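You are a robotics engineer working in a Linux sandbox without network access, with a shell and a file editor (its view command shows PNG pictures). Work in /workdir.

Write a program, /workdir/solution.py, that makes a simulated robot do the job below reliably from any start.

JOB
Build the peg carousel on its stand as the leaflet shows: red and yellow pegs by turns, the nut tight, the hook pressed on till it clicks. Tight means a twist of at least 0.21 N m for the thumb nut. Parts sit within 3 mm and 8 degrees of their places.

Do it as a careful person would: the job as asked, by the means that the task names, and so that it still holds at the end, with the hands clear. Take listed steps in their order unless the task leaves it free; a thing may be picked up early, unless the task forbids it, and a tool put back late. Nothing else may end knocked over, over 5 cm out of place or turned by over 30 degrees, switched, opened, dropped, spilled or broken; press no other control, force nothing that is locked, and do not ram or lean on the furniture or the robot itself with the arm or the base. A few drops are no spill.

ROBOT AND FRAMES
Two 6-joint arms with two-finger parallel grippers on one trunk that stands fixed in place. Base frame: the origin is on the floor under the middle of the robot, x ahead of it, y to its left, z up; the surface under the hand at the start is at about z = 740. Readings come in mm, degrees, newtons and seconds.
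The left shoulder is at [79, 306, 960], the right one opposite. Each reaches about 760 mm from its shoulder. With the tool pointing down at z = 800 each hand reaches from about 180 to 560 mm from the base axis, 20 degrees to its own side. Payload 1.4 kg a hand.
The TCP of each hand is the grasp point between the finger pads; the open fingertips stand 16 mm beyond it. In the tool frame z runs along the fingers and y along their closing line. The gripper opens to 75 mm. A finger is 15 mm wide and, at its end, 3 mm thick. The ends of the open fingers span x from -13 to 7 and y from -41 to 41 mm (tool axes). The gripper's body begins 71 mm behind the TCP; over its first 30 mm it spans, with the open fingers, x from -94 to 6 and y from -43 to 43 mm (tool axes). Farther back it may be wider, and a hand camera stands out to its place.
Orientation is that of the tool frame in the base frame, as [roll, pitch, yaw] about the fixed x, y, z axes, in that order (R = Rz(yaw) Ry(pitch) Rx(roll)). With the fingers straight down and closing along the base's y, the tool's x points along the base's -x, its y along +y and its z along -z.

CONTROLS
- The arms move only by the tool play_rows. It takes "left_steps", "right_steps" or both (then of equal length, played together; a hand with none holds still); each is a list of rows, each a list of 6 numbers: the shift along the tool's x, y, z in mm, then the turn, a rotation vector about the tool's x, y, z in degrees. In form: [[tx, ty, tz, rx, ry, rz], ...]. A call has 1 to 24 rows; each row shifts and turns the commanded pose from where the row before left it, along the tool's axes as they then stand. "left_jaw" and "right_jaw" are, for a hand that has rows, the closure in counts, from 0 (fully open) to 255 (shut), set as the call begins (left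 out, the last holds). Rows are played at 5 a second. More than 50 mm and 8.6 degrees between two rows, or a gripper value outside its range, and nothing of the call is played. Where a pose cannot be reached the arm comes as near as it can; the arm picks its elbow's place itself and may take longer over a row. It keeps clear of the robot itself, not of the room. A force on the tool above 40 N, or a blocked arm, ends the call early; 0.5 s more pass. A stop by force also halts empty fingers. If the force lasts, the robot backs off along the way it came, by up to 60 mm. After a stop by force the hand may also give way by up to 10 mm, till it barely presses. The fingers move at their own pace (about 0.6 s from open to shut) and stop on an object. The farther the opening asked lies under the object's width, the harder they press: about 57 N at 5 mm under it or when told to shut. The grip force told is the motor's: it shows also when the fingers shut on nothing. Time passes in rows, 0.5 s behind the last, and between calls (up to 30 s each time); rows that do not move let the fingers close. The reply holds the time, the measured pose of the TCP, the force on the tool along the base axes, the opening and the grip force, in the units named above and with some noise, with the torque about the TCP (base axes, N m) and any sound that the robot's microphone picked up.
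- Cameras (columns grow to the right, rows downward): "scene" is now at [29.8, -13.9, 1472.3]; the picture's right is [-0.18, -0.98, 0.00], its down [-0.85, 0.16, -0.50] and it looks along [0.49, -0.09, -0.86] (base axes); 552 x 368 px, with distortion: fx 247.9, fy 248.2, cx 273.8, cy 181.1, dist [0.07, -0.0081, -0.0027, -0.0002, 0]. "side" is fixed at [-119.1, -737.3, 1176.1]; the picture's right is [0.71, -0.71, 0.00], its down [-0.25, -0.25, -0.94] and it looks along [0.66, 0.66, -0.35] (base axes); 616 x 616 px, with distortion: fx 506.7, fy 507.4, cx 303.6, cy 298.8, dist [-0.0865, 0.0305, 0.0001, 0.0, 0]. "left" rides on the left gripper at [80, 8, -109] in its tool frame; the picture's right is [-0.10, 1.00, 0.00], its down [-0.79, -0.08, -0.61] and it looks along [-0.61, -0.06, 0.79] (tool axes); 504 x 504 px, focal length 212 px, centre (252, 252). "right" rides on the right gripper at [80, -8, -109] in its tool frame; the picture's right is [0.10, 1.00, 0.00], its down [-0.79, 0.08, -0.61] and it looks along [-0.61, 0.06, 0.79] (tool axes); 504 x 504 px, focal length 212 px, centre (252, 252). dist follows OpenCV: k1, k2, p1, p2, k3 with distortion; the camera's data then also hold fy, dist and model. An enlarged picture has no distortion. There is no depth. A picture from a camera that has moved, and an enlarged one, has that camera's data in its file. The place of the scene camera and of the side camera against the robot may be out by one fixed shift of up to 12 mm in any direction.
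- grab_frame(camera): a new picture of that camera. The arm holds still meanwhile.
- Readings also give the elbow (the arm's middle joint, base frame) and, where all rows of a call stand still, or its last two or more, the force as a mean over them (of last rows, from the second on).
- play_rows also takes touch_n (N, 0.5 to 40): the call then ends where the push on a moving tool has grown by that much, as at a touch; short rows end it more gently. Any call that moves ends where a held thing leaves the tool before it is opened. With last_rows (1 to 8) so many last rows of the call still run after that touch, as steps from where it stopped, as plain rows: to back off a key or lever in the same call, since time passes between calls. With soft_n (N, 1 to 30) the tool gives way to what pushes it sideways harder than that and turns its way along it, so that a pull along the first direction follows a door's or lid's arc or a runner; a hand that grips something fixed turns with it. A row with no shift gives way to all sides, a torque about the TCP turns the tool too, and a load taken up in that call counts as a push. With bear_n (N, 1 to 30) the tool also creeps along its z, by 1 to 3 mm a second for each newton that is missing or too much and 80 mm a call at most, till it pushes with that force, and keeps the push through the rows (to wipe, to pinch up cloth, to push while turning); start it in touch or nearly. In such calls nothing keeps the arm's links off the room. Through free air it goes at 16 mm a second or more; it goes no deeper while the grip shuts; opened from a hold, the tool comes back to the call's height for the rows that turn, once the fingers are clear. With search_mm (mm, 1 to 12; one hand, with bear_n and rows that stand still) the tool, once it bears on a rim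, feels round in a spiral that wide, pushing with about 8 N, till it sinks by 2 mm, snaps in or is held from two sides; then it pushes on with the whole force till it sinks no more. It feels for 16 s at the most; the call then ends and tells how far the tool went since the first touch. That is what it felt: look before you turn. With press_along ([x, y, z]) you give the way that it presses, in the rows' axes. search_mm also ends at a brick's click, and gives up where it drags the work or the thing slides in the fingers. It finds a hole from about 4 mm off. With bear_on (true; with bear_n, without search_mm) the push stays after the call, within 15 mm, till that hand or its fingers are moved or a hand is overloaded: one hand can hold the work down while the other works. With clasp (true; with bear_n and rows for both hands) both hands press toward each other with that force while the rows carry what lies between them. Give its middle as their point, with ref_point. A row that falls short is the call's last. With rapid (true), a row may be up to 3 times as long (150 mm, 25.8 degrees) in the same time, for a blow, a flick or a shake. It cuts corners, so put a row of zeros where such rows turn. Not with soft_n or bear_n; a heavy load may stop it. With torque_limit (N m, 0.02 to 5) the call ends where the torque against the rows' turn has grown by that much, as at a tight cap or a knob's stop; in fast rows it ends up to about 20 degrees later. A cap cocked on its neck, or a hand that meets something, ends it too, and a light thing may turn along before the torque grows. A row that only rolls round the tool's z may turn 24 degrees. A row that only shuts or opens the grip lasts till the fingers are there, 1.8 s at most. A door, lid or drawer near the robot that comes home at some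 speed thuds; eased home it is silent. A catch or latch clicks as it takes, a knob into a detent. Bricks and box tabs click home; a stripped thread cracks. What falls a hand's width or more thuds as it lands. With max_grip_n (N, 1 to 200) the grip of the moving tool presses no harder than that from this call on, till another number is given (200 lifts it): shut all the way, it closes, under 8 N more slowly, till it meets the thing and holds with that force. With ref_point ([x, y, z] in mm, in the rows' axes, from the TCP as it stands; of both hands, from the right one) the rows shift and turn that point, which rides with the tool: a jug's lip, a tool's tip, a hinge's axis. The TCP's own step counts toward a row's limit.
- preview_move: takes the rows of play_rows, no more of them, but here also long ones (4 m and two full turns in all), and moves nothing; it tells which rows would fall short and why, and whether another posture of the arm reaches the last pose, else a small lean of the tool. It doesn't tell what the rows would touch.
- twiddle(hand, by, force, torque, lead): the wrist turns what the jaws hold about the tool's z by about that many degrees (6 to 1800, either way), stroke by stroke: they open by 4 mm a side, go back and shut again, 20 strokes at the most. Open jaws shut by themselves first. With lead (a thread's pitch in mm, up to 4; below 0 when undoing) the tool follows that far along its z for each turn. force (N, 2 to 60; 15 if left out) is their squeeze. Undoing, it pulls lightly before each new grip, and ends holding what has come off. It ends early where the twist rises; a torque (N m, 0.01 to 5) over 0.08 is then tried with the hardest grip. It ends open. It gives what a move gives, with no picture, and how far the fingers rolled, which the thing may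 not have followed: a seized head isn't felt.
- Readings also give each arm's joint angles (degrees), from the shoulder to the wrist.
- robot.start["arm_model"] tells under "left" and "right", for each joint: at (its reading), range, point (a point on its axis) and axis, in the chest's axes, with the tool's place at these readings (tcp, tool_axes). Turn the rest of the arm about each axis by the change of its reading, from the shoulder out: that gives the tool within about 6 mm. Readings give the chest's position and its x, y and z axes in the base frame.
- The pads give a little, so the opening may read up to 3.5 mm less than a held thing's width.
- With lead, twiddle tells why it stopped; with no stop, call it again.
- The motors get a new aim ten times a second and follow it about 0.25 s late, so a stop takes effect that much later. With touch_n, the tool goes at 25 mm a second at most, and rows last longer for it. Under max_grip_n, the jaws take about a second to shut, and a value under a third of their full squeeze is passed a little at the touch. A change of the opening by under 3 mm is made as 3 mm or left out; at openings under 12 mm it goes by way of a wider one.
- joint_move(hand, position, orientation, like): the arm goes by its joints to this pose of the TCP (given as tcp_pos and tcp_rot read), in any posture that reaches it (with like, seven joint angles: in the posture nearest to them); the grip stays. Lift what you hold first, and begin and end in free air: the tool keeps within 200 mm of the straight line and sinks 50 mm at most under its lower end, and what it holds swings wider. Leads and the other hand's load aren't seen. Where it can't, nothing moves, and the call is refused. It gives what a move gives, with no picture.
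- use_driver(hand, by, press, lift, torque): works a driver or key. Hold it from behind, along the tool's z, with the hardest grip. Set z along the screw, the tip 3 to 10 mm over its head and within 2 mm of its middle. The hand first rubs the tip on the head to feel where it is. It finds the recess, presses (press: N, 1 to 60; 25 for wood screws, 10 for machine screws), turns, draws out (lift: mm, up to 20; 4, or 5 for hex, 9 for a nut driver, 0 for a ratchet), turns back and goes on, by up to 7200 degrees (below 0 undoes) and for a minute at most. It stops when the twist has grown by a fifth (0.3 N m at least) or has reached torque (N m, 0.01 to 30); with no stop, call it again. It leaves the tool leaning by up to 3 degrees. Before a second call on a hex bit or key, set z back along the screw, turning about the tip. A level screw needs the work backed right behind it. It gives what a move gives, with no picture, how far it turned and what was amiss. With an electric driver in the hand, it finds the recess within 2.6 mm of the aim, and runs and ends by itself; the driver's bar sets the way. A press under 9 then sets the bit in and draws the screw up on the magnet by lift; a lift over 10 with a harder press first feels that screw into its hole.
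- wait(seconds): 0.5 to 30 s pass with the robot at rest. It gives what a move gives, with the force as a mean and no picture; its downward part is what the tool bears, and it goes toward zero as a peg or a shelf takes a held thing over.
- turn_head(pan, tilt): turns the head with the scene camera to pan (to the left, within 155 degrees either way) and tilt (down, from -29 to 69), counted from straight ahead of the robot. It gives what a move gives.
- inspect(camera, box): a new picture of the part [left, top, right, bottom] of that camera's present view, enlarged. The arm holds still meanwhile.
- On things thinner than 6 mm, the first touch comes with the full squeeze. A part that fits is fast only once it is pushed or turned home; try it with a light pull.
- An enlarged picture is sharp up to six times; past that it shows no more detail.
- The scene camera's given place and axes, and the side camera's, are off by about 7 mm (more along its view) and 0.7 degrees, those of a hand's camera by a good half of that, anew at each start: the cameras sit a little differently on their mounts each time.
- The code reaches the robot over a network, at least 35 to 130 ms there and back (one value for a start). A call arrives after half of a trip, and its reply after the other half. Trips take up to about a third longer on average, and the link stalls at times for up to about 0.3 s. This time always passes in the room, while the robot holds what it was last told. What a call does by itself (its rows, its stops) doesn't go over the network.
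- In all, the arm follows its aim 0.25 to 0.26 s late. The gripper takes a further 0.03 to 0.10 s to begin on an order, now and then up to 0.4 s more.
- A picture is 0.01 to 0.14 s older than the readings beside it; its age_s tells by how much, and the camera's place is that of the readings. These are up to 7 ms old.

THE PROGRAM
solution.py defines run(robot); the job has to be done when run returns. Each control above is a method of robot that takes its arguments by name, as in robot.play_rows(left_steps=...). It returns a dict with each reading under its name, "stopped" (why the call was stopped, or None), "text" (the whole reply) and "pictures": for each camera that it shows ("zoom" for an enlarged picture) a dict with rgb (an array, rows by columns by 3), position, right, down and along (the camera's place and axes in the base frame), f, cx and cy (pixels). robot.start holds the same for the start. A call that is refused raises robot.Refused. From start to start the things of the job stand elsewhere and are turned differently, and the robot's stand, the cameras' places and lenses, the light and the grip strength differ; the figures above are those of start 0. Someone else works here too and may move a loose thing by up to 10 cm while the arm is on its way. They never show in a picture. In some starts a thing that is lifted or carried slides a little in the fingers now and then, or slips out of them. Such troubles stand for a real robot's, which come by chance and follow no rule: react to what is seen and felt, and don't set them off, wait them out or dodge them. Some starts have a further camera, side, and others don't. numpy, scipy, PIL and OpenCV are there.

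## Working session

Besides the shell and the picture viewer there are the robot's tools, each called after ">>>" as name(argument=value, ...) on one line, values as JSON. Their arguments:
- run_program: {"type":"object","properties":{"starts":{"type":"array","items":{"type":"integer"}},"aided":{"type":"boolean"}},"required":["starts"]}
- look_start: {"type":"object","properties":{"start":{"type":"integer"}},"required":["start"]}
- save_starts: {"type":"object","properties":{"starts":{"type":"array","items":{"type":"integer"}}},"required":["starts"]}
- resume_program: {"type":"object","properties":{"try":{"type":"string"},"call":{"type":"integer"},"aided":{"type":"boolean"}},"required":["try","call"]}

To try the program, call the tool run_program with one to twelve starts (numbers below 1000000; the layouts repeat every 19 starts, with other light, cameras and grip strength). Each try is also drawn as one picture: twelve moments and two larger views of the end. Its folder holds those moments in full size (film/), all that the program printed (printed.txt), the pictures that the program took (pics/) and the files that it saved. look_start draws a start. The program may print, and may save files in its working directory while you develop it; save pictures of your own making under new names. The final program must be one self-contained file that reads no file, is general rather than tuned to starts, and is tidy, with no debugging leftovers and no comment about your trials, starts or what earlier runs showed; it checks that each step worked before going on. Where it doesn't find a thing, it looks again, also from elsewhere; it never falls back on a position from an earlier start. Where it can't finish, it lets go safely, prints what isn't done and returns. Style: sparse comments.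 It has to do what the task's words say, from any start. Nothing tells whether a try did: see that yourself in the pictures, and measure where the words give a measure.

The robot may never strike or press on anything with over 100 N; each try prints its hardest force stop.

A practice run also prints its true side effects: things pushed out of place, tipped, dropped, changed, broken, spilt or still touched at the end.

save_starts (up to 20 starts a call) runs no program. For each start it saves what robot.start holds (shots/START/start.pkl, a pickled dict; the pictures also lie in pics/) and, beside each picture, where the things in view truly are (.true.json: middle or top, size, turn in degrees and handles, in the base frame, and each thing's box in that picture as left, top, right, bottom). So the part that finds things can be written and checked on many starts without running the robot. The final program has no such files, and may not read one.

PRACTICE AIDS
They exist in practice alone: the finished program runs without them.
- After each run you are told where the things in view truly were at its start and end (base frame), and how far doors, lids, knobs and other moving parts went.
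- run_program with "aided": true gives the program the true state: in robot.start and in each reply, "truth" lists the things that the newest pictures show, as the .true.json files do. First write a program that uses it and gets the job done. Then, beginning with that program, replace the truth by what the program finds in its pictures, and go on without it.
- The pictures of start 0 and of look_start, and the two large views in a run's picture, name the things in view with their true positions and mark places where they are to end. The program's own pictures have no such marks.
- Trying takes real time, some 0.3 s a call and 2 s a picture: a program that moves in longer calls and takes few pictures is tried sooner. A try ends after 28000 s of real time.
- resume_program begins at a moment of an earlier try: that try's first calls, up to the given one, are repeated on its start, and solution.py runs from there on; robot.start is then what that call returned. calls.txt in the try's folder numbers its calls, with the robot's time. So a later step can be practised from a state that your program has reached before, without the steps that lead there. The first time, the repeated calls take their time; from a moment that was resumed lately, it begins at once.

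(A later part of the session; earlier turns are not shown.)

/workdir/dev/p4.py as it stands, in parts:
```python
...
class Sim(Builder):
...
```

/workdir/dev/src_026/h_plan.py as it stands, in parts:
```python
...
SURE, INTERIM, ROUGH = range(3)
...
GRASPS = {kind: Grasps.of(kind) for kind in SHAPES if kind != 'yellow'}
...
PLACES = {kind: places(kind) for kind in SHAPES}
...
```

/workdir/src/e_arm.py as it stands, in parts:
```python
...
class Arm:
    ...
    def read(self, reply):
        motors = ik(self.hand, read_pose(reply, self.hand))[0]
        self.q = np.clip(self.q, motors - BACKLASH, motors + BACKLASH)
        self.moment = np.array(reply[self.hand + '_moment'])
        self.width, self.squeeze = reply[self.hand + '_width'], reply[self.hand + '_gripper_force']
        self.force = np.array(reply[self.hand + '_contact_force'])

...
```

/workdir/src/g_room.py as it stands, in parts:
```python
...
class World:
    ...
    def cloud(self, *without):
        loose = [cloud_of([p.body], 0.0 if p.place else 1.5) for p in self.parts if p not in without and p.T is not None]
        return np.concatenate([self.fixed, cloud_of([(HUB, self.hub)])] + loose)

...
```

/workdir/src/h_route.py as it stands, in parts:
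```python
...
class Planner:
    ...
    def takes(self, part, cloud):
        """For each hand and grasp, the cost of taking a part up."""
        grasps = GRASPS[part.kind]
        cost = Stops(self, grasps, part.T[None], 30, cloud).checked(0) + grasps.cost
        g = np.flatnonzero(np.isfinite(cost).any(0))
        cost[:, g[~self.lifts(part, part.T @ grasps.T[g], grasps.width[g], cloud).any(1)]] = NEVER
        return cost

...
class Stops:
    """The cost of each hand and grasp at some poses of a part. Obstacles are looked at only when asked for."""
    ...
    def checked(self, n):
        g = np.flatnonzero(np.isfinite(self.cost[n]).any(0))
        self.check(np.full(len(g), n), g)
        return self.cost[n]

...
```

```bash
cd /workdir; cat src/h_plan.py src/h_route.py
```

```text
# ---------------------------------------------------------------- grasps and places

LOOK_BACK, NOTHING, NEVER = 55.0, np.zeros((0, 4)), np.inf
DOWN = np.diag([-1.0, 1, -1])
# A sure grasp will do to fit a part, an interim one only to move it, and in a rough one the part turns as the fingers close.
SURE, INTERIM, ROUGH = range(3)
PAD = np.stack(np.meshgrid(np.linspace(-1, 1, 9), np.linspace(-1, 1, 9)), -1).reshape(-1, 2)


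def grip_patches(kind):
    """Where a part can be pinched: middle, closing axis, width, long axis, half sizes, a good pad area, cost, grade."""
    around = rot(EZ, np.arange(0.0, 180, 15)) @ EX
    if kind == 'arm':
        return ([((x, 0, 5.8), axis, width, EX, (18, 5.2), 170, abs(x - 36) / 100, grade)
                 for x in (8, 24, 36, 48, 62) for axis, width, grade in ((EY, 12, SURE), (EZ, 11.6, INTERIM))]
                + [((94.5, 0, 4), EY, 21.6, EX, (13, 3.6), 110, 0.7, INTERIM), ((0, 0, -5.5), EX, 15.4, EY, (3.5, 4), 45, 1.2, INTERIM)]
                + [((94.5, y, 4), EZ, 8, EX, (13, 2.4), 55, 0.9, INTERIM) for y in (-8.4, 8.4)]
                + [((x, 0, 5.8), rot(EX, a) @ EY, 16.2, EX, (18, 1.5), 40, 1.0, ROUGH)
                   for x in (14, 36, 60) for a in (18, 28, 38, 52, 62, 72, -18, -28, -38, -52, -62, -72)])
    if kind == 'cover':
        return [((0, 0, 9.3), axis, 30, EZ, (6, 3), 55, 0, SURE) for axis in around]
    if kind == 'nut':
        return ([((0, 0, 5.4), axis, 29, EZ, (5.3, 3), 50, 0, SURE) for axis in around]
                + [((0, 0, 5.4), EZ, 10.7, EX, (10, 10), 100, 0.5, INTERIM)])
    if kind == 'hook':
        spokes = rot(EX, np.array([-12.5, 12.5, 37.5, 62.5, 87.5, 112.5, 137.5, 162.5, 187.5])) @ EY
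        return ([((0, 0, 9), axis, 20, EZ, (8.5, 3), 70, 0, SURE) for axis in around]
                + [((0, 0, 74), EX, 7.3, EY, (8, 3), 80, 0.3, SURE), ((0, 5, 34), EX, 7.3, EZ, (9, 4), 80, 0.6, SURE)]
                + [(55.1 * EZ + 19.4 * s, s, 7.6, np.cross(EX, s), (4, 2), 30, 0.9, INTERIM) for s in spokes]
                + [(55.1 * EZ, s, 46, np.cross(EX, s), (4, 2), 30, 0.8, INTERIM) for s in spokes[:2]])
    return [((0, 0, 7), EX, 17, EZ, (6, 9), 100, 0, SURE), ((0, 0, 7), EY, 21, EZ, (6, 7), 100, 0, SURE),
            ((0, 0, -16), EY, 10, EZ, (12, 8), 120, 0.4, INTERIM), ((0, 0, -36), EY, 10, EZ, (10, 6), 100, 0.5, INTERIM),
            ((0, 0, -16), EX, 17, EZ, (12, 5), 100, 0.5, INTERIM), ((0, 0, -32), EX, 16, EZ, (8, 5), 90, 0.7, INTERIM)]


def backed(T, distance):
    return shifted(T, -np.asarray(distance, float)[..., None] * T[..., :3, 2])


def unlike(poses, T):
    """How far each of some tool poses is from another; 1 is clearly another grasp."""
    turn = (3 - np.einsum('nij,ij->n', poses[:, :3, :3], T[:3, :3])) / 0.3
    return np.sqrt(np.maximum(turn, 0) + (np.linalg.norm(poses[:, :3, 3] - T[:3, 3], axis=1) / 18) ** 2)


class Grasps:
    """Tool poses in a part's frame, each with the part's width there, a cost for a poor hold and a grade."""

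    def __init__(self, T, width, cost, grade):
        self.T, self.width, self.cost, self.grade = T, width, cost, grade

    @classmethod
    def of(cls, kind):
        rows = []
        for middle, axis, width, long, half, good, cost, grade in grip_patches(kind):
            patch = middle + (PAD * half) @ [long, np.cross(axis, long)]
            for y in (axis, -axis):
                R = rot(y, np.arange(0, 360, 2.5 if kind == 'cover' else 7.5)) @ np.c_[np.cross(y, long), y, long]
                for depth in (1.5, 4.0, 7.0, 10.5):
                    T = pose(R, middle - R @ [1 - 0.3 * depth, 0, TIP - depth])
                    P = apply(inv(T), patch)
                    inside = np.minimum(np.minimum(TIP - P[..., 2], 7 - P[..., 0]), P[..., 0] + 5 + 0.87 * (TIP - P[..., 2]))
                    share = ramp(inside, -0.5, 1.5).mean(1) * 4 * half[0] * half[1] / good
                    costs = np.where(share > 0.35, cost + 3 * np.maximum(1 - share, 0) ** 2, NEVER)
                    rows.append((T, np.full(len(T), float(width)), costs, np.full(len(T), grade)))
        grasps = cls(*map(np.concatenate, zip(*rows)))
        grasps, own = grasps[np.isfinite(grasps.cost)], marked(SKINS[SHAPES[kind]][::2])
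        if kind == 'arm':
            own = np.r_[own, own[own[:, 0] > 79] - [4, 0, 0, 0]]
        for back, extra in ((0, 0), (0, 8), (20, 8), (40, 8)):
            grasps = grasps[gripper_room(backed(grasps.T, back), grasps.width + extra, own) > extra * 0.3 - 0.8]
        return grasps

    def __getitem__(self, k):
        return Grasps(self.T[k], self.width[k], self.cost[k], self.grade[k])

    def __len__(self):
        return len(self.cost)

    def with_grip(self, T, width, grade):
        """These grasps and, as the last, one as it has turned out."""
        return Grasps(np.r_[self.T, [T]], np.r_[self.width, width], np.r_[self.cost, 9.0], np.r_[self.grade, grade])

    def varied(self, costs, count):
        """Hands and grasps that are cheap and unlike each other."""
        costs = costs.copy()
        for _ in range(count):
            h, g = np.unravel_index(costs.argmin(), costs.shape)
            if not np.isfinite(costs[h, g]):
                return
            yield h, g
            costs[h, unlike(self.T, self.T[g]) < 1] = NEVER


GRASPS = {kind: Grasps.of(kind) for kind in SHAPES if kind != 'yellow'}
GRASPS['yellow'] = GRASPS['red']


def places(kind):
    """The places of a kind of part on the hub: a name and the poses that count as the same."""
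    def spun(p, step, phase=0):
        return pose(rot(EZ, np.arange(0.0, 360, step) + phase), p)

    if kind == 'arm':
        return {('arm', a): spun(rot(EZ, a) @ [SOCKET_RADIUS, 0, HUB_TOP], 360, a) for a in SPOKES}
    if kind in PEGS:
        return {(kind, a): spun(rot(EZ, a) @ [EYE_RADIUS, 0, HUB_TOP + 8], 180, a) for a in SPOKES[kind == 'yellow'::2]}
    return {(kind, 0): spun([0, 0, STACK[kind]], 20)}


PEGS = ('red', 'yellow')
STEPS = (('arm',), ('cover',), ('nut',), ('hook',), PEGS)
EYE_RADIUS, STACK = 122.7, {'cover': 73.1, 'nut': 88.4, 'hook': 101.3}
HOVER = {'arm': 22.0, 'red': 64.0, 'yellow': 64.0, 'cover': 50.0, 'nut': 35.0, 'hook': 26.0}
PLACES = {kind: places(kind) for kind in SHAPES}
# A peg may slide the last bit into its eye by itself.
DROPS = {kind: (0.0, 5.0, 11.0) if kind in PEGS else (0.0,) for kind in SHAPES}


def carousel(kind):
    """The cloud of what may be built by the time a kind of part has its turn."""
    last = next(n for n, step in enumerate(STEPS) if kind in step)
    kinds = [k for step in STEPS[:last + 1] for k in step if k != kind or len(PLACES[k]) > 1]
    return cloud_of([(SHAPES[k], poses[0]) for k in kinds for poses in PLACES[k].values()], 1.0)


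CAROUSELS = {kind: carousel(kind) for kind in SHAPES}


# ---------------------------------------------------------------- plans

HOP, PASS, DETOUR, HAND_GAP, RACK_DROP = 1.3, 1.4, 6.0, 5.0, 8.0
OPENINGS = (20.0, 9.0)
COMPASS = rot(EZ, np.arange(0, 360, 22.5)) @ EX
EXITS = np.r_[[EZ], unit(COMPASS + 1.7 * EZ), unit(COMPASS + 0.7 * EZ), unit(COMPASS + 0.15 * EZ)]
STABLE = {'arm': [0], 'red': [1, 2], 'yellow': [1, 2], 'cover': [0], 'nut': [0], 'hook': [1, 2]}
SLOTS = np.array([pose(rot(EZ, yaw), [x, y, RACK_TOP]) for x in RACK_X for y in range(-330, -205, 15) for yaw in (90.0, 270.0)])


def hanging(T):
    return (T[..., 2, 3] > RACK_TOP - 3) & (T[..., 2, 3] < RACK_TOP + RACK_DROP + 1) & (T[..., 2, 2] > 0.9)


def steady(kind, T):
    """Whether a part stays as it is when it is let go on the mat."""
    return (T[..., 2, :3] @ np.array([rest[2, :3] for rest, _ in RESTS[kind]]).T).max(-1) > 0.99


class Leg:
    """What a hand does next with a part: fit it, stop with it on the mat, pass it on, or just take it and see."""

    def __init__(self, cost=NEVER, h=0, g=0, action='take', target=None, detail=None):
        self.cost, self.hand, self.g, self.action, self.target, self.detail = cost, HANDS[h], g, action, target, detail

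    def __lt__(self, other):
        return self.cost < other.cost


class Planner:
    """Judges tool poses by the arms' reach, by the room round them and by what has failed there."""

    def __init__(self, arms, world):
        self.arms, self.world, self.rng, self.failed = arms, world, np.random.default_rng(0), {hand: [] for hand in HANDS}

    def reach(self, hand, T, rise=0.0):
        """The cost of a hand's posture at tool poses, also when backed off and lifted."""
        cost = sum((1.2 * (unlike(T, X) < 1) for X in self.failed[hand]), np.zeros(len(T)))
        for X, weight in ((T, 1.0), (backed(T, LOOK_BACK), 0.2), (shifted(T, rise * EZ), 0.5)):
            k = np.flatnonzero(np.isfinite(cost))
            q, margin = self.arms[hand].joints(X[k])
            strain = 1.2 * np.exp(-np.maximum(margin, 0) / 8) + 0.5 * np.exp((26 - np.maximum(q[:, 2], 26)) / 20)
            cost[k] += np.where(margin > 2, weight * strain, NEVER)
            if X is T:
                cost += 0.1 * (q[:, 5] / 90) ** 2 + 0.6 * (1 + T[:, 2, 2])
                fine = np.isfinite(cost)
                cost[fine] += np.where(self.world.wrist_room(hand, q[fine]) > 10, 0, NEVER)
        return cost

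    def access(self, T, width, cloud):
        """The cost of the tight spots on the way to tool poses, and the opening to come with."""
        cost, opening = np.full(len(T), NEVER), width + OPENINGS[0]
        shut = np.minimum(gripper_room(T, width, cloud), 8.0)
        for extra, price in zip(OPENINGS, (0, 0.35)):
            room = np.minimum(floor_room(T, width + extra) * 2 + 1, shut)
            for back in (0, 8, 20, 36, LOOK_BACK):
                todo = np.flatnonzero((room > 1.2) & (cost > price + 0.1))
                if len(todo):
                    room[todo] = np.minimum(room[todo], gripper_room(backed(T[todo], back), width[todo] + extra, cloud))
            new = np.where((room > 1.2) & (cost > price + 0.1), price + 1.5 * ((8 - room) / 7) ** 2, NEVER)
            cost, opening = np.minimum(cost, new), np.where(new < cost, width + extra, opening)
        fine = np.flatnonzero(np.isfinite(cost))
        if len(fine):
            cost[fine] += 0.7 * (least(SIGHT_FIELD, T[fine], cloud[::2], SIGHT.points) < 0)
        return cost, opening

    def exits(self, part, cloud):
        """The shifts that take a lying part clear without catching on anything, the steepest first."""
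        steps, found = np.arange(0, 76, 5.0), []
        for way in EXITS:
            room = part_room(part.kind, shifted(np.array([part.T] * len(steps)), steps[:, None] * way), cloud)
            clear = (room > 8) & (steps >= 30)
            end = clear.argmax() if clear.any() else len(steps) - 1
            if room[:end + 1].min() > min(room[0], 1.0) - 1.7 and room[end] > 3:
                found.append(way * steps[end])
                if way[2] == 1 or len(found) == 4:
                    break
        return found

    def lifts(self, part, T, width, cloud):
        """For each tool pose, the shift that takes the part clear, or zeros."""
        lifts = np.zeros((len(T), 3))
        for way in self.exits(part, cloud):
            k = np.flatnonzero(~lifts.any(1))
            for share in (0.3, 0.6, 1.0):
                k = k[gripper_room(shifted(T[k], share * way), width[k], cloud) > 0.5]
            lifts[k] = way
        return lifts

    def takes(self, part, cloud):
        """For each hand and grasp, the cost of taking a part up."""
        grasps = GRASPS[part.kind]
        cost = Stops(self, grasps, part.T[None], 30, cloud).checked(0) + grasps.cost
        g = np.flatnonzero(np.isfinite(cost).any(0))
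        cost[:, g[~self.lifts(part, part.T @ grasps.T[g], grasps.width[g], cloud).any(1)]] = NEVER
        return cost

    def spots(self, part, rests, cloud, count=100):
        """Free places on the mat or in the rack where a part may be put down, and a cost for each."""
        rng, n = self.rng, 1500
        T = pose(rot(EZ, rng.uniform(0, 360, n)), np.c_[rng.uniform(-170, 110, n), rng.uniform(-370, 370, n), np.zeros(n)])
        T = T @ np.array(rests)[np.arange(n) % len(rests)]
        T = np.concatenate([part.spots[~hanging(part.spots)], T])
        P = apply(T, block(*zip(part.shape.low, part.shape.high)))
        T = T[(floor_height(P - 8 * EX) == 0).all(1) & (floor_height(P) == 0).all(1) & (np.linalg.norm(P[..., :2], axis=2).min(1) > 105)]
        T = T[part_room(part.kind, T, cloud) > 12][:count]
        others = [p for p in self.world.loose() if p is not part]
        if part.kind in PEGS:
            slots = SLOTS[part_room(part.kind, SLOTS, cloud_of([(HUB, STILL)] + [p.body for p in others])) > 10]
            T = np.r_[slots, shifted(slots[:len(slots) * (part.T is None)], RACK_DROP * EZ), T]
        apart = np.linalg.norm(apply(T, part.shape.centre)[:, None] - np.array([p.centre for p in others] + [ORIGIN]), axis=2)
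        crowd = np.exp(-(apart / 70) ** 2).sum(1)
        return T, np.where(hanging(T), 0.3 * crowd + (T[:, 2, 3] - RACK_TOP) / 10, 1.5 * crowd + 2.0 * ~steady(part.kind, T))

    def meeting(self, left, right, cloud):
        """The cost and the pose of a part in the air at which both hands have it by these grasps."""
        wrists = unit(apply(left, -TOOL_OFFSET) - apply(right, -TOOL_OFFSET))
        ways = [unit([x, 1, z]) for x in (-0.5, 0, 0.5) for z in (-0.45, 0, 0.45)]
        R = np.concatenate([rot(way, np.arange(0.0, 360, 15)) @ swing(wrists, way) for way in ways])
        middle = apply(inv(self.world.kit), ORIGIN)[1]
        spots = np.array([[x, middle + y, z] for x in (-135, -70) for y in (-70, 0, 70) for z in (120, 170, 235)])
        X = pose(R, spots[:, None] - R @ (left[:3, 3] + right[:3, 3]) / 2).reshape(-1, 4, 4)
        cost = 0.3 * self.reach('left', X @ left) + 0.3 * self.reach('right', X @ right) + np.repeat(spots[:, 2] - 120, len(R)) / 250
        best = np.argsort(cost)[:150]
        best = best[np.isfinite(cost[best])]
        best = best[arms_apart('left', *(self.arms[hand].joints(X[best] @ T)[0] for hand, T in zip(HANDS, (left, right)))) > 8]
        for T in (left, backed(left, LOOK_BACK), right, backed(right, LOOK_BACK)):
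            best = best[np.minimum(gripper_room(X[best] @ T, 50, cloud), floor_room(X[best] @ T, 50)) > 16]
        return (cost[best[0]], X[best[0]]) if len(best) else (NEVER, None)


class Stops:
    """The cost of each hand and grasp at some poses of a part. Obstacles are looked at only when asked for."""

    def __init__(self, planner, grasps, poses, rise, cloud, wanted=True):
        self.planner, self.grasps, self.poses, self.cloud = planner, grasps, poses, cloud
        self.cost = np.full((len(poses), 2, len(grasps)), NEVER, np.float32)
        self.known = np.zeros((len(poses), len(grasps)), bool)
        n, g = np.nonzero((poses[:, 2, :3] @ grasps.T[:, :3, 2].T < -0.15) & wanted)
        T = poses[n] @ grasps.T[g]
        for h, hand in enumerate(HANDS):
            self.cost[n, h, g] = planner.reach(hand, T, np.broadcast_to(rise, (len(poses), 1))[n])
        n, g = np.nonzero(np.isfinite(self.cost).any(1))
        low = floor_room(poses[n] @ grasps.T[g], grasps.width[g] + OPENINGS[1]) < 0.1
        self.cost[n[low], :, g[low]] = NEVER

    def check(self, n, g):
        n, g = np.unique(np.c_[n, g][~self.known[n, g]], axis=0).T
        if len(n):
            self.cost[n, :, g] += self.planner.access(self.poses[n] @ self.grasps.T[g], self.grasps.width[g], self.cloud)[0][:, None]
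            self.known[n, g] = True

    def checked(self, n):
        g = np.flatnonzero(np.isfinite(self.cost[n]).any(0))
        self.check(np.full(len(g), n), g)
        return self.cost[n]

    def best(self, start):
        """The least total cost, with its pose, hand and grasp."""
        for _ in range(30):
            total = (self.cost + start).ravel()
            order = np.flatnonzero(np.isfinite(total))
            if not len(order):
                break
            order = order[np.argsort(total[order])]
            n, h, g = np.unravel_index(order, self.cost.shape)
            done = self.known[n, g]
            k = done.argmax()
            if done[k] and total[order[k]] < total[order[0]] + 0.15:
                return total[order[k]], n[k], h[k], g[k]
            self.check(n[~done][:80], g[~done][:80])
        total = np.where(self.known[:, None], self.cost + start, NEVER)
        return (total.min(), *np.unravel_index(total.argmin(), total.shape))


class Route:
    """The ways of taking a part, lying or held, to one of some goal poses."""

    def __init__(self, planner, part, goals, holder=None):
        self.planner, self.part, self.goals, self.grasps = planner, part, goals, GRASPS[part.kind]
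        self.cloud = planner.world.cloud(part)
        if holder:
            self.grasps = self.grasps.with_grip(holder.grip, holder.width, holder.grade)
            start = np.full((2, len(self.grasps)), NEVER)
            start[HANDS.index(holder.hand), -1] = 0
        else:
            start = planner.takes(part, self.cloud)
        rough = np.where(self.grasps.grade == ROUGH, start, NEVER)
        self.unsure = Leg(rough.min() + HOP + 2.2, *np.unravel_index(rough.argmin(), rough.shape))
        self.start = np.where(self.grasps.grade == ROUGH, NEVER, start)
        self.end, self.backs, self.hop = None, {}, HOP + 0.25 * max(part.moves - bool(holder), 0)

    def first_leg(self, aside=False):
        """The first leg of the cheapest way. A part that goes aside is only put down where it can be had later."""
        if not np.isfinite(self.start).any():
            return self.unsure
        part = self.part
        if aside:
            self.cloud = np.r_[self.cloud, CAROUSELS[part.kind]]
        drops = np.tile(DROPS[part.kind], len(self.goals))[:, None]
        goals = shifted(np.repeat(self.goals, len(DROPS[part.kind]), 0), drops * EZ)
        self.end = Stops(self.planner, self.grasps, goals, HOVER[part.kind] - drops, self.planner.world.cloud(part), self.grasps.grade == SURE)
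        self.end.cost += drops[..., None] / 25
        if aside:
            return min(self.by_stop(NEVER, 0.0), self.unsure)
        cost, n, h, g = self.end.best(self.start)
        best = Leg(cost, h, g, 'fit', n // len(DROPS[part.kind]), drops[n, 0])
        if best.cost > self.start.min() + self.hop + 0.6:
            best = min(best, self.by_stop(best.cost, 0.8))
        if best.cost > self.start.min() + PASS + 0.9 and part.kind not in ('nut', 'cover'):
            best = min(best, self.by_passing(best.cost))
        return min(best, self.unsure)

    def by_stop(self, limit, rack_cost):
        grasps, start, part = self.grasps, self.start, self.part
        rests = [RESTS[part.kind][n][0] for n in STABLE[part.kind]]
        if part.kind == 'arm':
            rests.append(max((T for T, _ in RESTS['arm']), key=lambda T: T[2, :3] @ part.lay[2, :3]))
        if part.T is None and not steady(part.kind, part.lay):
            rests.append(resting(part.kind, part.lay[:3, :3]))
        spots, crowding = self.planner.spots(part, rests, self.cloud)
        crowding += rack_cost * hanging(spots)
        detour = DETOUR * (1 + hanging(spots) * (rack_cost > 0))
        onward = self.end.cost.min(0) + grasps.cost
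        sparse = (np.arange(len(grasps)) % 3 == 0) & (grasps.cost < 1.2) & (grasps.grade != ROUGH)
        wanted = np.isfinite(start).any(0) & (start.min(0) < start.min() + 2) | np.isfinite(onward).any(0) & sparse
        middle = Stops(self.planner, grasps, spots, np.where(hanging(spots), HOVER['red'], 30)[:, None], self.cloud, wanted)
        bound = (middle.cost + start).min((1, 2)) + self.hop + crowding
        bound += np.minimum((middle.cost + onward).min((1, 2)), detour + middle.cost.min((1, 2)))
        best, order = Leg(limit), np.argsort(bound)
        level = hanging(spots[order]) * (1 + (spots[order, 2, 3] > RACK_TOP + 3))
        for s in np.r_[order[level == 1][:4], order[level == 2][:4], order[level == 0][:10]]:
            if bound[s] < best.cost - 0.1:
                there = middle.checked(s)
                h, g = np.unravel_index((start + there).argmin(), there.shape)
                cost = start[h, g] + there[h, g] + self.hop + crowding[s] + min(self.end.best(there + grasps.cost)[0], detour[s] + there.min())
                best = min(best, Leg(cost, h, g, 'stop', spots[s]))
        if best.action != 'stop':
            return Leg()
        part.spots = np.r_[[best.target], part.spots[:3]]
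        return best

    def beside(self, g, wanted):
        """The cost of each wanted grasp while the other hand has the part by grasp g."""
        grasps, T = self.grasps, self.grasps.T[g]
        cost = np.full(len(grasps), NEVER)
        k = np.flatnonzero(wanted & (grasps.cost < 1.2) & (grasps.grade != ROUGH) & (grasps.T[:, :3, 2] @ T[:3, 2] < 0.45))
        k = k[::len(k) // 400 + 1]
        cloud = np.r_[gripper_cloud(T, grasps.width[g] + 6), gripper_cloud(backed(T, 25), grasps.width[g] + 12)[::3]]
        room = np.full(len(k), HAND_GAP + 10)
        for back in (0, 20, 45):
            todo = room > HAND_GAP
            room[todo] = np.minimum(room[todo], gripper_room(backed(grasps.T[k[todo]], back), grasps.width[k[todo]] + 14, cloud))
        cost[k] = np.where(room > HAND_GAP, grasps.cost[k] + ((HAND_GAP + 10 - room) / 10) ** 2, NEVER)
        return cost

    def handed_back(self, h):
        """For each grasp of the other hand, the cost of passing the part to hand h and fitting it."""
        if h not in self.backs:
            grasps, mine = self.grasps, np.arange(2)[:, None] == h
            ends = grasps.varied(np.where(mine, self.end.cost.min(0) + grasps.cost, NEVER), 4)
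            self.backs[h] = PASS + np.min([self.beside(g, True) + self.end.best(
                np.where(mine & (unlike(grasps.T, grasps.T[g]) < 0.5), grasps.cost, NEVER))[0] for _, g in ends], 0)
        return self.backs[h]

    def laid_down(self):
        """For each grasp, about the cost of laying the part down, taking it anew and fitting it."""
        grasps, flat = self.grasps, False
        for n in STABLE[self.part.kind]:
            T = RESTS[self.part.kind][n][0] @ grasps.T
            flat |= (T[:, 2, 2] < -0.8) & (floor_room(T, grasps.width + OPENINGS[1]) > 1)
        return np.where(flat, self.end.best(np.where(flat, grasps.cost, NEVER))[0] + self.hop + 1.5 + DETOUR * self.part.passed, NEVER)

    def by_passing(self, limit):
        """Hand the part over. The other hand then fits it, lays it down or hands it back."""
        grasps, best = self.grasps, Leg(limit)
        onward, laid = self.end.cost.min(0), self.laid_down()
        for h, g in grasps.varied(self.start, 7):
            base, there = self.start[h, g] + PASS, np.full(onward.shape, NEVER)
            for then, least_cost in (('fit', onward[1 - h].min()), ('lay', laid.min()), ('pass', PASS + onward[h].min())):
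                if base + least_cost > best.cost - 0.4:
                    continue
                rest = np.where(np.isfinite(onward[1 - h]), 0, NEVER) if then == 'fit' else laid if then == 'lay' else self.handed_back(h)
                there[1 - h] = self.beside(g, np.isfinite(rest)) + rest
                for _ in range(4):
                    cost, taker = self.end.best(there)[::3] if then == 'fit' else (there.min(), there[1 - h].argmin())
                    if base + cost >= best.cost:
                        break
                    effort, X = self.planner.meeting(*grasps.T[[g, taker] if h == 0 else [taker, g]], self.cloud)
                    best = min(best, Leg(base + cost + effort, h, g, 'pass', X, taker))
                    if effort < 0.8:
                        break
                    there[:, unlike(grasps.T, grasps.T[taker]) < 1] = NEVER
        return best if best.action == 'pass' else Leg()


# ---------------------------------------------------------------- sliding a part that can't be grasped

RUN_UP = 6.0
TIPS = both_fingers(rectangle((-5, 7), (0, 2.8), TIP), 0)
LEANS = np.array([rot(EZ, way) @ rot(EY, -tilt) @ DOWN @ rot(EZ, roll) for tilt in (0, 14, 28, 42, 52, 59)
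                  for way in range(0, 360 if tilt else 1, 15) for roll in range(0, 360, 30 if tilt else 15)])


def strokes(part):
    """Yields a point for the fingertips, a way, and the part's pose after each 5 mm of that way.

    The cover is drawn along by its top, any other part is pushed from behind."""
    P = apply(part.T, SKINS[part.shape])
    middle, inertia = P.mean(0), P[:, :2].var(0).sum()
    for way in COMPASS:
        if part.kind == 'cover':
            for touch in apply(part.T, np.r_[circle(10.5, 15.3, 4), circle(32, 3.2, 6)]):
                yield touch, way, shifted(np.array([part.T] * 27), np.arange(27)[:, None] * 5 * way)
            continue
        for aside in np.array([0, -1, 1, -2, 2, -3, 3, -4.5, 4.5, -6, 6]) * np.sqrt(inertia) / 4:
            near = P[np.abs((P - middle) @ np.cross(EZ, way) - aside) < 4]
            if len(near):
                touch, poses = middle + aside * np.cross(EZ, way) + ((near - middle) @ way).min() * way, [part.T]
                touch[2] = max(near[:, 2].min() + 1, floor_height(touch - RUN_UP * way) + 2.5, floor_height(touch) + 2.5)
                while len(poses) < 23 and gap(poses[-1], part.T)[1] < 80:
                    at, centre = apply(poses[-1] @ inv(part.T), np.array([touch, middle]))
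                    lever = (at - centre) * [1, 1, 0]
                    turn = np.degrees(np.cross(lever, 5 * way)[2] / (inertia + lever @ lever))
                    poses.append(shifted(turned(poses[-1], rot(EZ, turn), at), 5 * way))
                yield touch, way, np.array(poses)


def finger_stroke(planner, part, touch, way, length, cloud):
    """The cheapest way for shut fingers to make a stroke: the cost, the hand and its pose at the first touch."""
    pushing = part.kind != 'cover'
    tips = TIPS @ np.swapaxes(LEANS, 1, 2)
    share = np.exp(tips @ (way * pushing - EZ) / 1.5)[..., None]
    T = pose(LEANS, touch - np.c_[((share * tips).sum(1) / share.sum(1))[:, :2], tips[..., 2].min(1)])
    start, end = shifted(T, -RUN_UP * way if pushing else 3 * EZ), shifted(T, way * length)
    cost = np.array([planner.reach(hand, start, 20) + 0.5 * planner.reach(hand, end, 20) for hand in HANDS])
    k = np.flatnonzero(np.isfinite(cost).any(0))
    for back in (0, 15):
        k = k[gripper_room(backed(start[k], back), 0, cloud_of([part.body])) > 1.0]
    room = np.full(len(T), 8.0)
    for X in ([backed(X, back) for back in (0, 15, 35, LOOK_BACK) for X in (start, end)]
              + [shifted(T, way * d) for d in np.arange(0, length, 7.0)]):
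        if len(k):
            room[k] = np.minimum(room[k], np.minimum(gripper_room(X[k], 0, cloud), 4 * floor_room(X[k], 0)))
            k = k[room[k] > 2]
    if not len(k):
        return NEVER, None, None
    cost = cost[:, k] + (8 - room[k]) / 6
    h, n = np.unravel_index(cost.argmin(), cost.shape)
    return cost[h, n], HANDS[h], T[k[n]]


def plan_slide(planner, part):
    """How to slide a part to where it can be grasped: a hand, its pose at the first touch and a shift; or None."""
    cloud, own = planner.world.cloud(part), SKINS[part.shape][::3]
    snug = min(part_room(part.kind, part.T[None], cloud)[0], 2)
    options, ends, costs = [], [], []
    for touch, way, poses in strokes(part):
        P = apply(poses, own)
        height = (P[..., 2] - floor_height(P)).min(1)
        inside = (P[..., :2] > [MAT_X[0] - 5, WORK_Y[0] + 20]).all((1, 2)) & (P[..., :2] < [WORK_X[1], WORK_Y[1] - 20]).all((1, 2))
        rub = snug - part_room(part.kind, poses, cloud)
        for n in {min(n, len(poses) - 1) for n in (4, 7, 11, 18, 26)}:
            if inside[n] and height[:n + 1].min() > min(height[0], 0) - 2:
                options.append((touch, way, 5.0 * n))
                ends.append(poses[n])
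                costs.append(n / 30 + gap(poses[n], part.T)[1] / 60 + 3.0 * (rub[:n + 1].max() > 1.5))
    grasps = GRASPS[part.kind]
    grasps = grasps[planner.rng.permutation(len(grasps))[:800]]
    stops = Stops(planner, grasps, np.array(ends), 30, np.r_[cloud, CAROUSELS[part.kind]])
    worth = grasps.cost + 2.0 * (grasps.grade == ROUGH)
    shoulders = apply(inv(planner.world.kit), np.array(list(ARM_BASE.values())))
    far = np.linalg.norm(apply(np.array(ends), part.shape.centre)[:, None, :2] - shoulders[:, :2], axis=2).min(1)
    hopeless = DETOUR + np.abs(far - 450) / 50 - np.array([length for *_, length in options]) / 100
    bound = costs + np.minimum((stops.cost + worth).min((1, 2)), hopeless)
    best = (NEVER, None)
    for s in np.argsort(bound):
        if bound[s] > best[0] - 0.5:
            break
        cost = costs[s] + min((stops.checked(s) + worth).min(), hopeless[s])
        if cost < best[0] - 0.5:
            touch, way, length = options[s]
            effort, hand, T = finger_stroke(planner, part, touch, way, length, cloud)
            best = min(best, (cost + effort, (hand, T, way * length)), key=lambda b: b[0])
    note('slide', part.kind, '%.1f' % best[0], best[1] and (best[1][0], best[1][1][:3, 2], apply(inv(part.T) @ best[1][1], TIP * EZ), best[1][2]))  #DBG
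    return best[1]
```

```bash
cd /workdir; cat src/g_room.py src/l_job.py; cat dev/p1.py | head -40
```

```text
# ---------------------------------------------------------------- room to move

class Field:
    """The distance to some convex pieces, kept on a grid."""

    def __init__(self, solids, step, reach=22.0):
        self.step = step
        self.low = np.min([s.low for s in solids], 0) - reach - step
        self.size = ((np.max([s.high for s in solids], 0) + reach + step - self.low) / step).astype(int) + 2
        self.grid = np.full(self.size, reach, np.float32)
        for s in solids:
            a, b = self.cell(s.low - reach), self.cell(s.high + reach) + 1
            P = np.moveaxis(np.mgrid[a[0]:b[0], a[1]:b[1], a[2]:b[2]], 0, -1) * step + self.low
            outside = np.linalg.norm(P - np.clip(P, s.low, s.high), axis=-1)
            depth = np.array([s.depth(layer) for layer in P])
            part = self.grid[a[0]:b[0], a[1]:b[1], a[2]:b[2]]
            np.minimum(part, np.where(outside > 0, np.maximum(depth, outside), depth), out=part)
        self.grid[self.grid >= reach] = 99

    def cell(self, P):
        return np.clip((P - self.low.astype(np.float32)) / np.float32(self.step) + 0.5, 0, self.size - 1.0).astype(np.int32)

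    def at(self, P):
        i = self.cell(P)
        return self.grid[i[..., 0], i[..., 1], i[..., 2]]


def skin(solids, spacing):
    """Points spread over the edges and faces of convex pieces."""
    edges, faces = [], []
    for s in solids:
        for i, j, *_ in s.edges:
            edges.append(np.linspace(s.points[i], s.points[j], int(np.linalg.norm(s.points[i] - s.points[j]) / spacing * 2) + 2))
        P = np.stack(np.meshgrid(*(np.arange(a + spacing / 2, b, 1.5 * spacing) for a, b in zip(s.low, s.high))), -1).reshape(-1, 3)
        out = P @ s.planes[:, :3].T + s.planes[:, 3]
        near = np.flatnonzero((out.max(1) < 0) & (out.max(1) > -1.5 * spacing))
        faces.append(P[near] - out[near].max(1)[:, None] * s.planes[out[near].argmax(1), :3])
    P = np.concatenate([s.points for s in solids] + edges + faces)
    return P[np.unique(np.floor(P / spacing), axis=0, return_index=True)[1]]


FINGER_FIELD, BODY_FIELD = Field(FINGERS[1].solids, 1.0), Field(PALM.solids + CAMERA.solids, 3.0, 30.0)
SIGHT = Solid(np.r_[block((12, 18), (-5, 5), (-30, -22)), block((72, 78), (-5, 5), (-150, -105))], PLAIN)
SIGHT_FIELD = Field([SIGHT], 3.0, 6.0)
FIELDS = {kind: Field(shape.solids, 1.0, 16.0) for kind, shape in SHAPES.items()}
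SKINS = {shape: skin(shape.solids, 3.5 if shape in (STAND, HUB) else 2.5) for shape in (STAND, HUB, *SHAPES.values())}
FINGER_SKIN, BODY_SKIN = skin(FINGERS[1].solids, 4.0), skin(PALM.solids + CAMERA.solids, 10.0)
FINGER_CORNERS, BODY_CORNERS = FINGERS[1].corners, np.r_[PALM.corners, CAMERA.corners]
PLATFORM, MAST = block((-100, 155), (-440, 440), (700, 895)), Solid(block((-100, 45), (-90, 90), (895, 1400)), PLAIN)
BODY_MARGIN = 5.0


def both_fingers(P, opening):
    P = P + np.multiply.outer(np.asarray(opening, float) / 2, EY)[..., None, :]
    return np.concatenate([P, P * [1, -1, 1]], -2)


def least(field, T, cloud, corners, fold=None):
    """For each pose of a field, its least distance to a cloud of points (x, y, z, margin)."""
    if not len(T):
        return np.zeros(0)
    span = apply(T, corners).reshape(-1, 3)
    cloud = cloud[((cloud[:, :3] > span.min(0) - 25) & (cloud[:, :3] < span.max(0) + 25)).all(1)].astype(np.float32)
    room, back = np.full(len(T), 99.0), inv(T).astype(np.float32)
    if len(cloud):
        chunk = max(1, 200000 // len(cloud))
        for n in range(0, len(T), chunk):
            P = cloud[:, :3] @ np.swapaxes(back[n:n + chunk, :3, :3], 1, 2) + back[n:n + chunk, None, :3, 3]
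            if fold is not None:
                P[..., 1] = np.abs(P[..., 1]) - fold[n:n + chunk, None]
            room[n:n + chunk] = (field.at(P) - cloud[:, 3]).min(1)
    return room


def gripper_room(T, opening, cloud):
    """The gripper's least distance to a cloud, for each of its poses."""
    half = np.broadcast_to(np.asarray(opening, np.float32) / 2, len(T))
    return np.minimum(least(FINGER_FIELD, T, cloud, both_fingers(FINGER_CORNERS, 2 * half.max(initial=0)), half),
                      least(BODY_FIELD, T, cloud[::2], BODY_CORNERS) - BODY_MARGIN)


def part_room(kind, T, cloud):
    return least(FIELDS[kind], T, cloud, block(*zip(SHAPES[kind].low, SHAPES[kind].high)))


def floor_room(T, opening):
    """The gripper's height over the mat or the table."""
    P = np.concatenate([apply(T, both_fingers(FINGER_CORNERS, np.broadcast_to(opening, len(T)))),
                        apply(T, BODY_CORNERS) - BODY_MARGIN * EZ], 1)
    return (P[..., 2] - floor_height(P)).min(1)


def marked(P, margin=0.0):
    return np.c_[P, np.full(len(P), margin)]


def cloud_of(bodies, margin=0.0):
    return marked(np.concatenate([apply(T, SKINS[shape]) for shape, T in bodies]), margin)


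def gripper_cloud(T, opening):
    return np.r_[marked(apply(T, both_fingers(FINGER_SKIN, opening)), 1.0), marked(apply(T, BODY_SKIN), 5.0)]


class World:
    """What is known of the things on the table, in the kit frame."""

    def __init__(self, kit, clutter):
        self.parts, self.hub, self.kit = [], STILL.copy(), kit
        self.clutter = clutter + [Solid(apply(inv(kit), PLATFORM), PLAIN)]
        rim = np.concatenate([np.linspace(a, b, 120) for a, b in zip(*(np.roll(rectangle(MAT_X, MAT_Y, 0), n, 0) for n in (0, 1)))])
        self.fixed = np.r_[cloud_of([(STAND, STILL)]), marked(rim, -1.0), marked(skin(self.clutter, 12.0), 8.0)]

    def bodies(self, *without):
        return [(STAND, STILL), (HUB, self.hub)] + [p.body for p in self.parts if p not in without and p.T is not None]

    def loose(self):
        return [p for p in self.parts if not p.place and p.T is not None]

    def built(self):
        return self.bodies(*self.loose())

    def cloud(self, *without):
        loose = [cloud_of([p.body], 0.0 if p.place else 1.5) for p in self.parts if p not in without and p.T is not None]
        return np.concatenate([self.fixed, cloud_of([(HUB, self.hub)])] + loose)

    def move_hub(self, T):
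        for p in self.parts:
            if p.place:
                p.T = T @ inv(self.hub) @ p.T
        self.hub = T

    def wrist_room(self, hand, q):
        """The room that the wrist's motors and the forearm have from large things."""
        P = link_points(hand, q)[..., :5, :].reshape(-1, 3)
        room = [MAST.depth(P)] + [s.depth(apply(inv(self.kit), P)) for s in self.clutter]
        return np.min(room, 0).reshape(*q.shape[:-1], 5).min(-1) - 45


# ---------------------------------------------------------------- the job

class Builder(Fitter):
    """Decides what to do next, till the carousel stands."""

    def open_places(self, kinds):
        filled = [p.place for p in self.world.parts]
        return [place for kind in kinds for place in PLACES[kind] if place not in filled]

    def seats(self, part):
        """The open seats for a part. The far arms go in first, as the near ones would be in the hand's way."""
        places = self.open_places([part.kind])
        if part.kind == 'arm':
            places = [p for p in places if abs(wrap(p[1])) == min(abs(wrap(a)) for _, a in places)]
        return [(place, T) for place in places for T in PLACES[part.kind][place]]

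    def plan(self, part, aside=False, holder=None):
        goals = np.array([self.seat(*seat) for seat in self.seats(part)])
        t = time.process_time()  #DBG
        leg = Route(self.planner, part, goals, holder).first_leg(aside)
        note('plan', part.kind, 'held' if holder else part.centre.round(), 'aside' * aside, leg.hand, leg.action, '%.1f' % leg.cost, 'cpu %.1f' % (time.process_time() - t))  #DBG
        return leg

    def lay(self, arm, target):
        """Put the held part on the mat or hang it in the rack. Returns whether it was let go."""
        if arm.held.kind in PEGS and hanging(target):
            drop = target[2, 3] - RACK_TOP
            return self.fit(arm, None, shifted(target, -drop * EZ), drop)
        self.put_down(arm, target)
        return True

    def move(self, part, leg, aside=False):
        """Take a part up and bring it to its place, or to a spot from where it gets there more easily."""
        if not self.pick(part, leg):
            return
        arm = self.arms[leg.hand]
        for _ in range(5):
            leg = self.plan(part, aside, arm)
            if leg.cost == NEVER or leg.action == 'take':
                break
            if leg.action == 'pass':
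                arm = self.hand_over(arm, leg)
            elif self.lay(arm, leg.target) if leg.action == 'stop' else self.fit(arm, *self.seats(part)[leg.target], leg.detail):
                return
        raise Trouble(f'no way on with a {part.kind}')

    def perched(self, part):
        """Whether a peg hangs by a corner of its head on the outside of the rack, from where it may fall."""
        x, y, z = part.centre
        return part.kind in PEGS and 35 < z < 42 and 8 < min(abs(x - slot) for slot in RACK_X) < 27 and RACK_Y[0] - 12 < y < RACK_Y[1] + 12

    def shut_in(self, part):
        """Whether the growing carousel would make a part hard to get at."""
        if np.hypot(*part.centre[:2]) > 260:
            return False
        cloud = self.world.cloud(part)
        later = self.planner.takes(part, np.r_[cloud, CAROUSELS[part.kind]]).min()
        return later > 3.2 and later > self.planner.takes(part, cloud).min() + 1.0

    def make_room(self):
        """Move a part that is badly off where it is. Returns whether there was one."""
        loose = sorted((p for p in self.world.loose() if p.moves < 3), key=lambda p: p.centre[0])
        for part in itertools.chain(filter(self.perched, loose), filter(self.shut_in, loose)):
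            leg = self.plan(part, part.kind != 'arm')
            if leg.cost < NEVER:
                self.move(part, leg, part.kind != 'arm')
                return True
        return False

    def free(self, part):
        """Help a part that can't be taken: put a neighbour aside or slide it. Returns whether anything was tried."""
        near = [p for p in self.world.loose() if p is not part and np.linalg.norm(p.centre - part.centre) < 170]
        near.sort(key=lambda p: np.linalg.norm(p.centre - part.centre))
        for n, other in enumerate(near[:4]):
            if self.planner.takes(part, self.world.cloud(part, *near[:n + 1])).min() < NEVER:
                leg = self.plan(other, aside=True)
                if leg.cost < NEVER:
                    self.move(other, leg, aside=True)
                    return True
        way = plan_slide(self.planner, part)
        if way:
            self.slide(part, *way)
        return bool(way)

    def step(self):
        """The kinds of part whose turn it is, or None."""
        slack = [p.kind for p in self.world.parts if p.place and p.kind in ('nut', 'hook') and not p.fast]
        return next((step for step in STEPS if self.open_places(step) or step[0] in slack), None)

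    def advance(self, step):
        """Do the next thing for a step."""
        if not self.open_places(step):
            part = next(p for p in self.world.parts if p.kind in step and p.place)
            if part.kind == 'nut':
                return self.tighten(part)
            part.place = None
        if step == STEPS[0] and self.make_room():
            return
        due = [p for p in self.world.loose() if p.kind in step and self.open_places([p.kind])]
        if not due:
            if not self.search([kind for kind in step if self.open_places([kind])]):
                raise Trouble(f'no {step[0]} is seen')
            return
        due.sort(key=lambda p: self.planner.takes(p, self.world.cloud(p)).min())
        best = (Leg(), None)
        for part in due:
            best = min(best, (self.plan(part), part), key=lambda b: b[0].cost)
            if best[0].cost < 3.5:
                break
        if best[1]:
            self.move(best[1], best[0])
        elif not any(self.free(part) for part in due):
            raise Trouble(f'a {due[0].kind} is out of reach')

    def clear(self):
        """Get the hands free and away from the work."""
        for arm in self.arms.values():
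            if arm.held and arm.width < 3:
                arm.held = None
            if self.room(arm, arm.q[None])[0] < 10:
                if arm.squeeze > 2 and not arm.held:
                    arm.jaw(min(arm.width + 12, 75))
                for path in self.escapes(arm, arm.q)[:1]:
                    with contextlib.suppress(Trouble):
                        arm.follow(path[1:])
        for arm in self.arms.values():
            if arm.held:
                leg = self.plan(arm.held, True, arm)
                if not self.lay(arm, leg.target if leg.action == 'stop' else arm.held.lay):
                    raise Trouble('a part could not be put down')

    def undone(self):
        if self.world is None:
            return ['nothing is built']
        missing = [f'{len(self.open_places([kind]))} x {kind} not in place' for kind in SHAPES if self.open_places([kind])]
        return missing + [f'{p.kind} not fast' for p in self.world.parts if p.kind in ('nut', 'hook') and p.place and not p.fast]

    def build(self):
        """Work till a look at the whole shows the job done."""
        troubles, troubled, checked = 0, False, STEPS[0]
        for _ in range(200):
            save_state(self)  #DBG
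            try:
                step = self.step()
                if troubled or (step != checked and step in (STEPS[1], PEGS, None)):
                    self.clear()
                    self.survey()
                    troubled, checked = False, self.step()
                elif step:
                    self.advance(step)
                else:
                    return
            except (Trouble, self.rig.robot.Refused) as trouble:
                note('TROUBLE', trouble)  #DBG
                troubled, troubles = True, troubles + 1
                if troubles > 36:
                    raise
        raise Trouble('the work does not come to an end')

    def leave(self):
        """Put down what is held and take the hands away, as far as that goes."""
        for _ in range(3 * bool(self.world)):
            with contextlib.suppress(Trouble, self.rig.robot.Refused):
                self.clear()
        for arm in self.arms.values():
            with contextlib.suppress(Trouble, self.rig.robot.Refused):
                if arm.held:
                    self.set_down(arm)
                if self.world:
                    self.park(arm)

    def set_down(self, arm):
        """Lower the held part onto whatever is under it and let go."""
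        arm.line(shifted(arm.tool(), -EZ * apply(arm.load(), arm.held.shape.corners)[:, 2].min()), step=4, free=False, touch_n=8)
        self.release(arm, arm.load())
import time;t=time.time()
exec(open('/workdir/dev/lib.py').read());print('load',time.time()-t,{k:len(g.T) for k,g in GRASPS.items()},{k:len(SKINS[s]) for k,s in SHAPES.items()},len(SKINS[STAND]))
class FA:
    def __init__(s,h,K): s.h=h;s.K=K
    def joints(s,T): return ik(s.h,s.K@T)
def world(s):
    K,parts,cl=pickle.load(open('/workdir/dev/worlds.pkl','rb'))[s];K=pose(None,[*HUBS[s],749])
    w=World(K,[Solid(c,PLAIN) for c in cl]);w.parts=[Part(*p[:2]) for p in parts]
    class R: arms={h:FA(h,K) for h in HANDS}
    return w,Planner(R.arms,w)
NO=np.zeros((0,4))
if __name__=='__main__':
  for s in map(int,sys.argv[1:]):
    w,P=world(s);out=[];t=time.time();G={}
    for p in w.parts:
        c=P.costs(p,p.T[None],30,ghosts=NO)[0]+GRASPS[p.kind].cost
        if p.kind not in G: G[p.kind]=np.array([P.costs(p,X[:1] if p.kind in('cover','nut') and 0 else X,HOVER[p.kind]).min(0) for X in PLACES[p.kind].values()])
        d=(G[p.kind]+c).min((1,2))
        out.append(f'{p.kind[:3]} {c.min():.1f}:'+','.join('%.0f'%x if x<99 else '-' for x in d))
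    print(s,'%.1fs'%(time.time()-t),' | '.join(out))
```

```bash
cd /workdir; export OMP_NUM_THREADS=1; cat > dev/p5.py <<'E'
exec(open('/workdir/dev/p4.py').read().split("if __name__")[0])
for n in map(int,sys.argv[1:]):
    s=Sim(n)
    w=s.world
    # build arms and cover
    for p,(pl,T) in zip([p for p in w.parts if p.kind=='arm'],PLACES['arm'].items()): p.T=T[0];p.place=pl
    c=[p for p in w.parts if p.kind=='cover'][0];c.place=('cover',0);c.T=PLACES['cover'][c.place][0]
    nut=[p for p in w.parts if p.kind=='nut'][0]
    G=GRASPS['nut'];goals=PLACES['nut'][('nut',0)]
    st=Stops(s.planner,G,goals,35,w.cloud(nut),G.grade==SURE)
    print(n,'finite',np.isfinite(st.cost).sum((0,2)),'min',st.cost.min((0,2)))
    e=np.array([st.checked(k) for k in range(len(goals))]).min(0)
    for h in range(2):
        k=np.flatnonzero(np.isfinite(e[h]))
        print(' hand',h,len(k),e[h].min(),'tilts',np.unique(np.degrees(np.arccos(-G.T[k,2,2])).round()), 'gcost',G.cost[k].min() if len(k) else None)
    t=s.planner.takes(nut,w.cloud(nut));print(' takes',t.min(1),(t+e).min(1))
E
python3 dev/p5.py 9 0 2 12 16 14
```

```text
Traceback (most recent call last):
  File "/workdir/dev/p5.py", line 1, in <module>
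    exec(open('/workdir/dev/p4.py').read().split("if __name__")[0])
    ~~~~^^^^^^^^^^^^^^^^^^^^^^^^^^^^^^^^^^^^^^^^^^^^^^^^^^^^^^^^^^^
  File "<string>", line 2
    exec(open('/workdir/dev/p1.py').read().split("
                                                 ^
SyntaxError: unterminated string literal (detected at line 2)
```

```bash
cd /workdir; export OMP_NUM_THREADS=1; sed -i '1s/.*/exec(open("\/workdir\/dev\/p4.py").read().rsplit("if __name__",1)[0])/' dev/p5.py; python3 dev/p5.py 9 0 2 12 16 14
```

```text
load 4.2213099002838135 {'arm': 9804, 'red': 1969, 'cover': 2565, 'nut': 4992, 'hook': 4932, 'yellow': 1969} {'arm': 586, 'red': 464, 'yellow': 464, 'cover': 978, 'nut': 247, 'hook': 739} 5303
9 finite [4194 4194] min [0.23 0.23]
 hand 0 42 1.5869876 tilts [30. 37. 38.] gcost 0.15801076050052992
 hand 1 42 1.5869876 tilts [30. 37. 38.] gcost 0.15801076050052992
 takes [inf inf] [inf inf]
0 finite [2358 6474] min [0.33 0.17]
 hand 0 0 inf tilts [] gcost None
 hand 1 132 1.4508036 tilts [15. 22. 23. 30. 37. 38.] gcost 0.1580107605005281
 takes [inf inf] [inf inf]
2 finite [4194 4194] min [0.23 0.23]
 hand 0 42 1.5869876 tilts [30. 37. 38.] gcost 0.15801076050052992
 hand 1 42 1.5869876 tilts [30. 37. 38.] gcost 0.15801076050052992
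 takes [ inf 1.48] [ inf 3.41]
12 finite [4194 4194] min [0.23 0.23]
 hand 0 42 1.5869876 tilts [30. 37. 38.] gcost 0.15801076050052992
 hand 1 42 1.5869876 tilts [30. 37. 38.] gcost 0.15801076050052992
 takes [inf inf] [inf inf]
16 finite [4194 4194] min [0.23 0.23]
 hand 0 42 1.5869876 tilts [30. 37. 38.] gcost 0.15801076050052992
 hand 1 42 1.5869876 tilts [30. 37. 38.] gcost 0.15801076050052992
 takes [ inf 2.24] [ inf 4.17]
14 finite [3078 5322] min [0.27 0.19]
 hand 0 6 1.7757882 tilts [38.] gcost 0.15801076050052992
 hand 1 84 1.5360515 tilts [22. 23. 30. 37. 38.] gcost 0.15801076050052992
 takes [inf inf] [inf inf]
```

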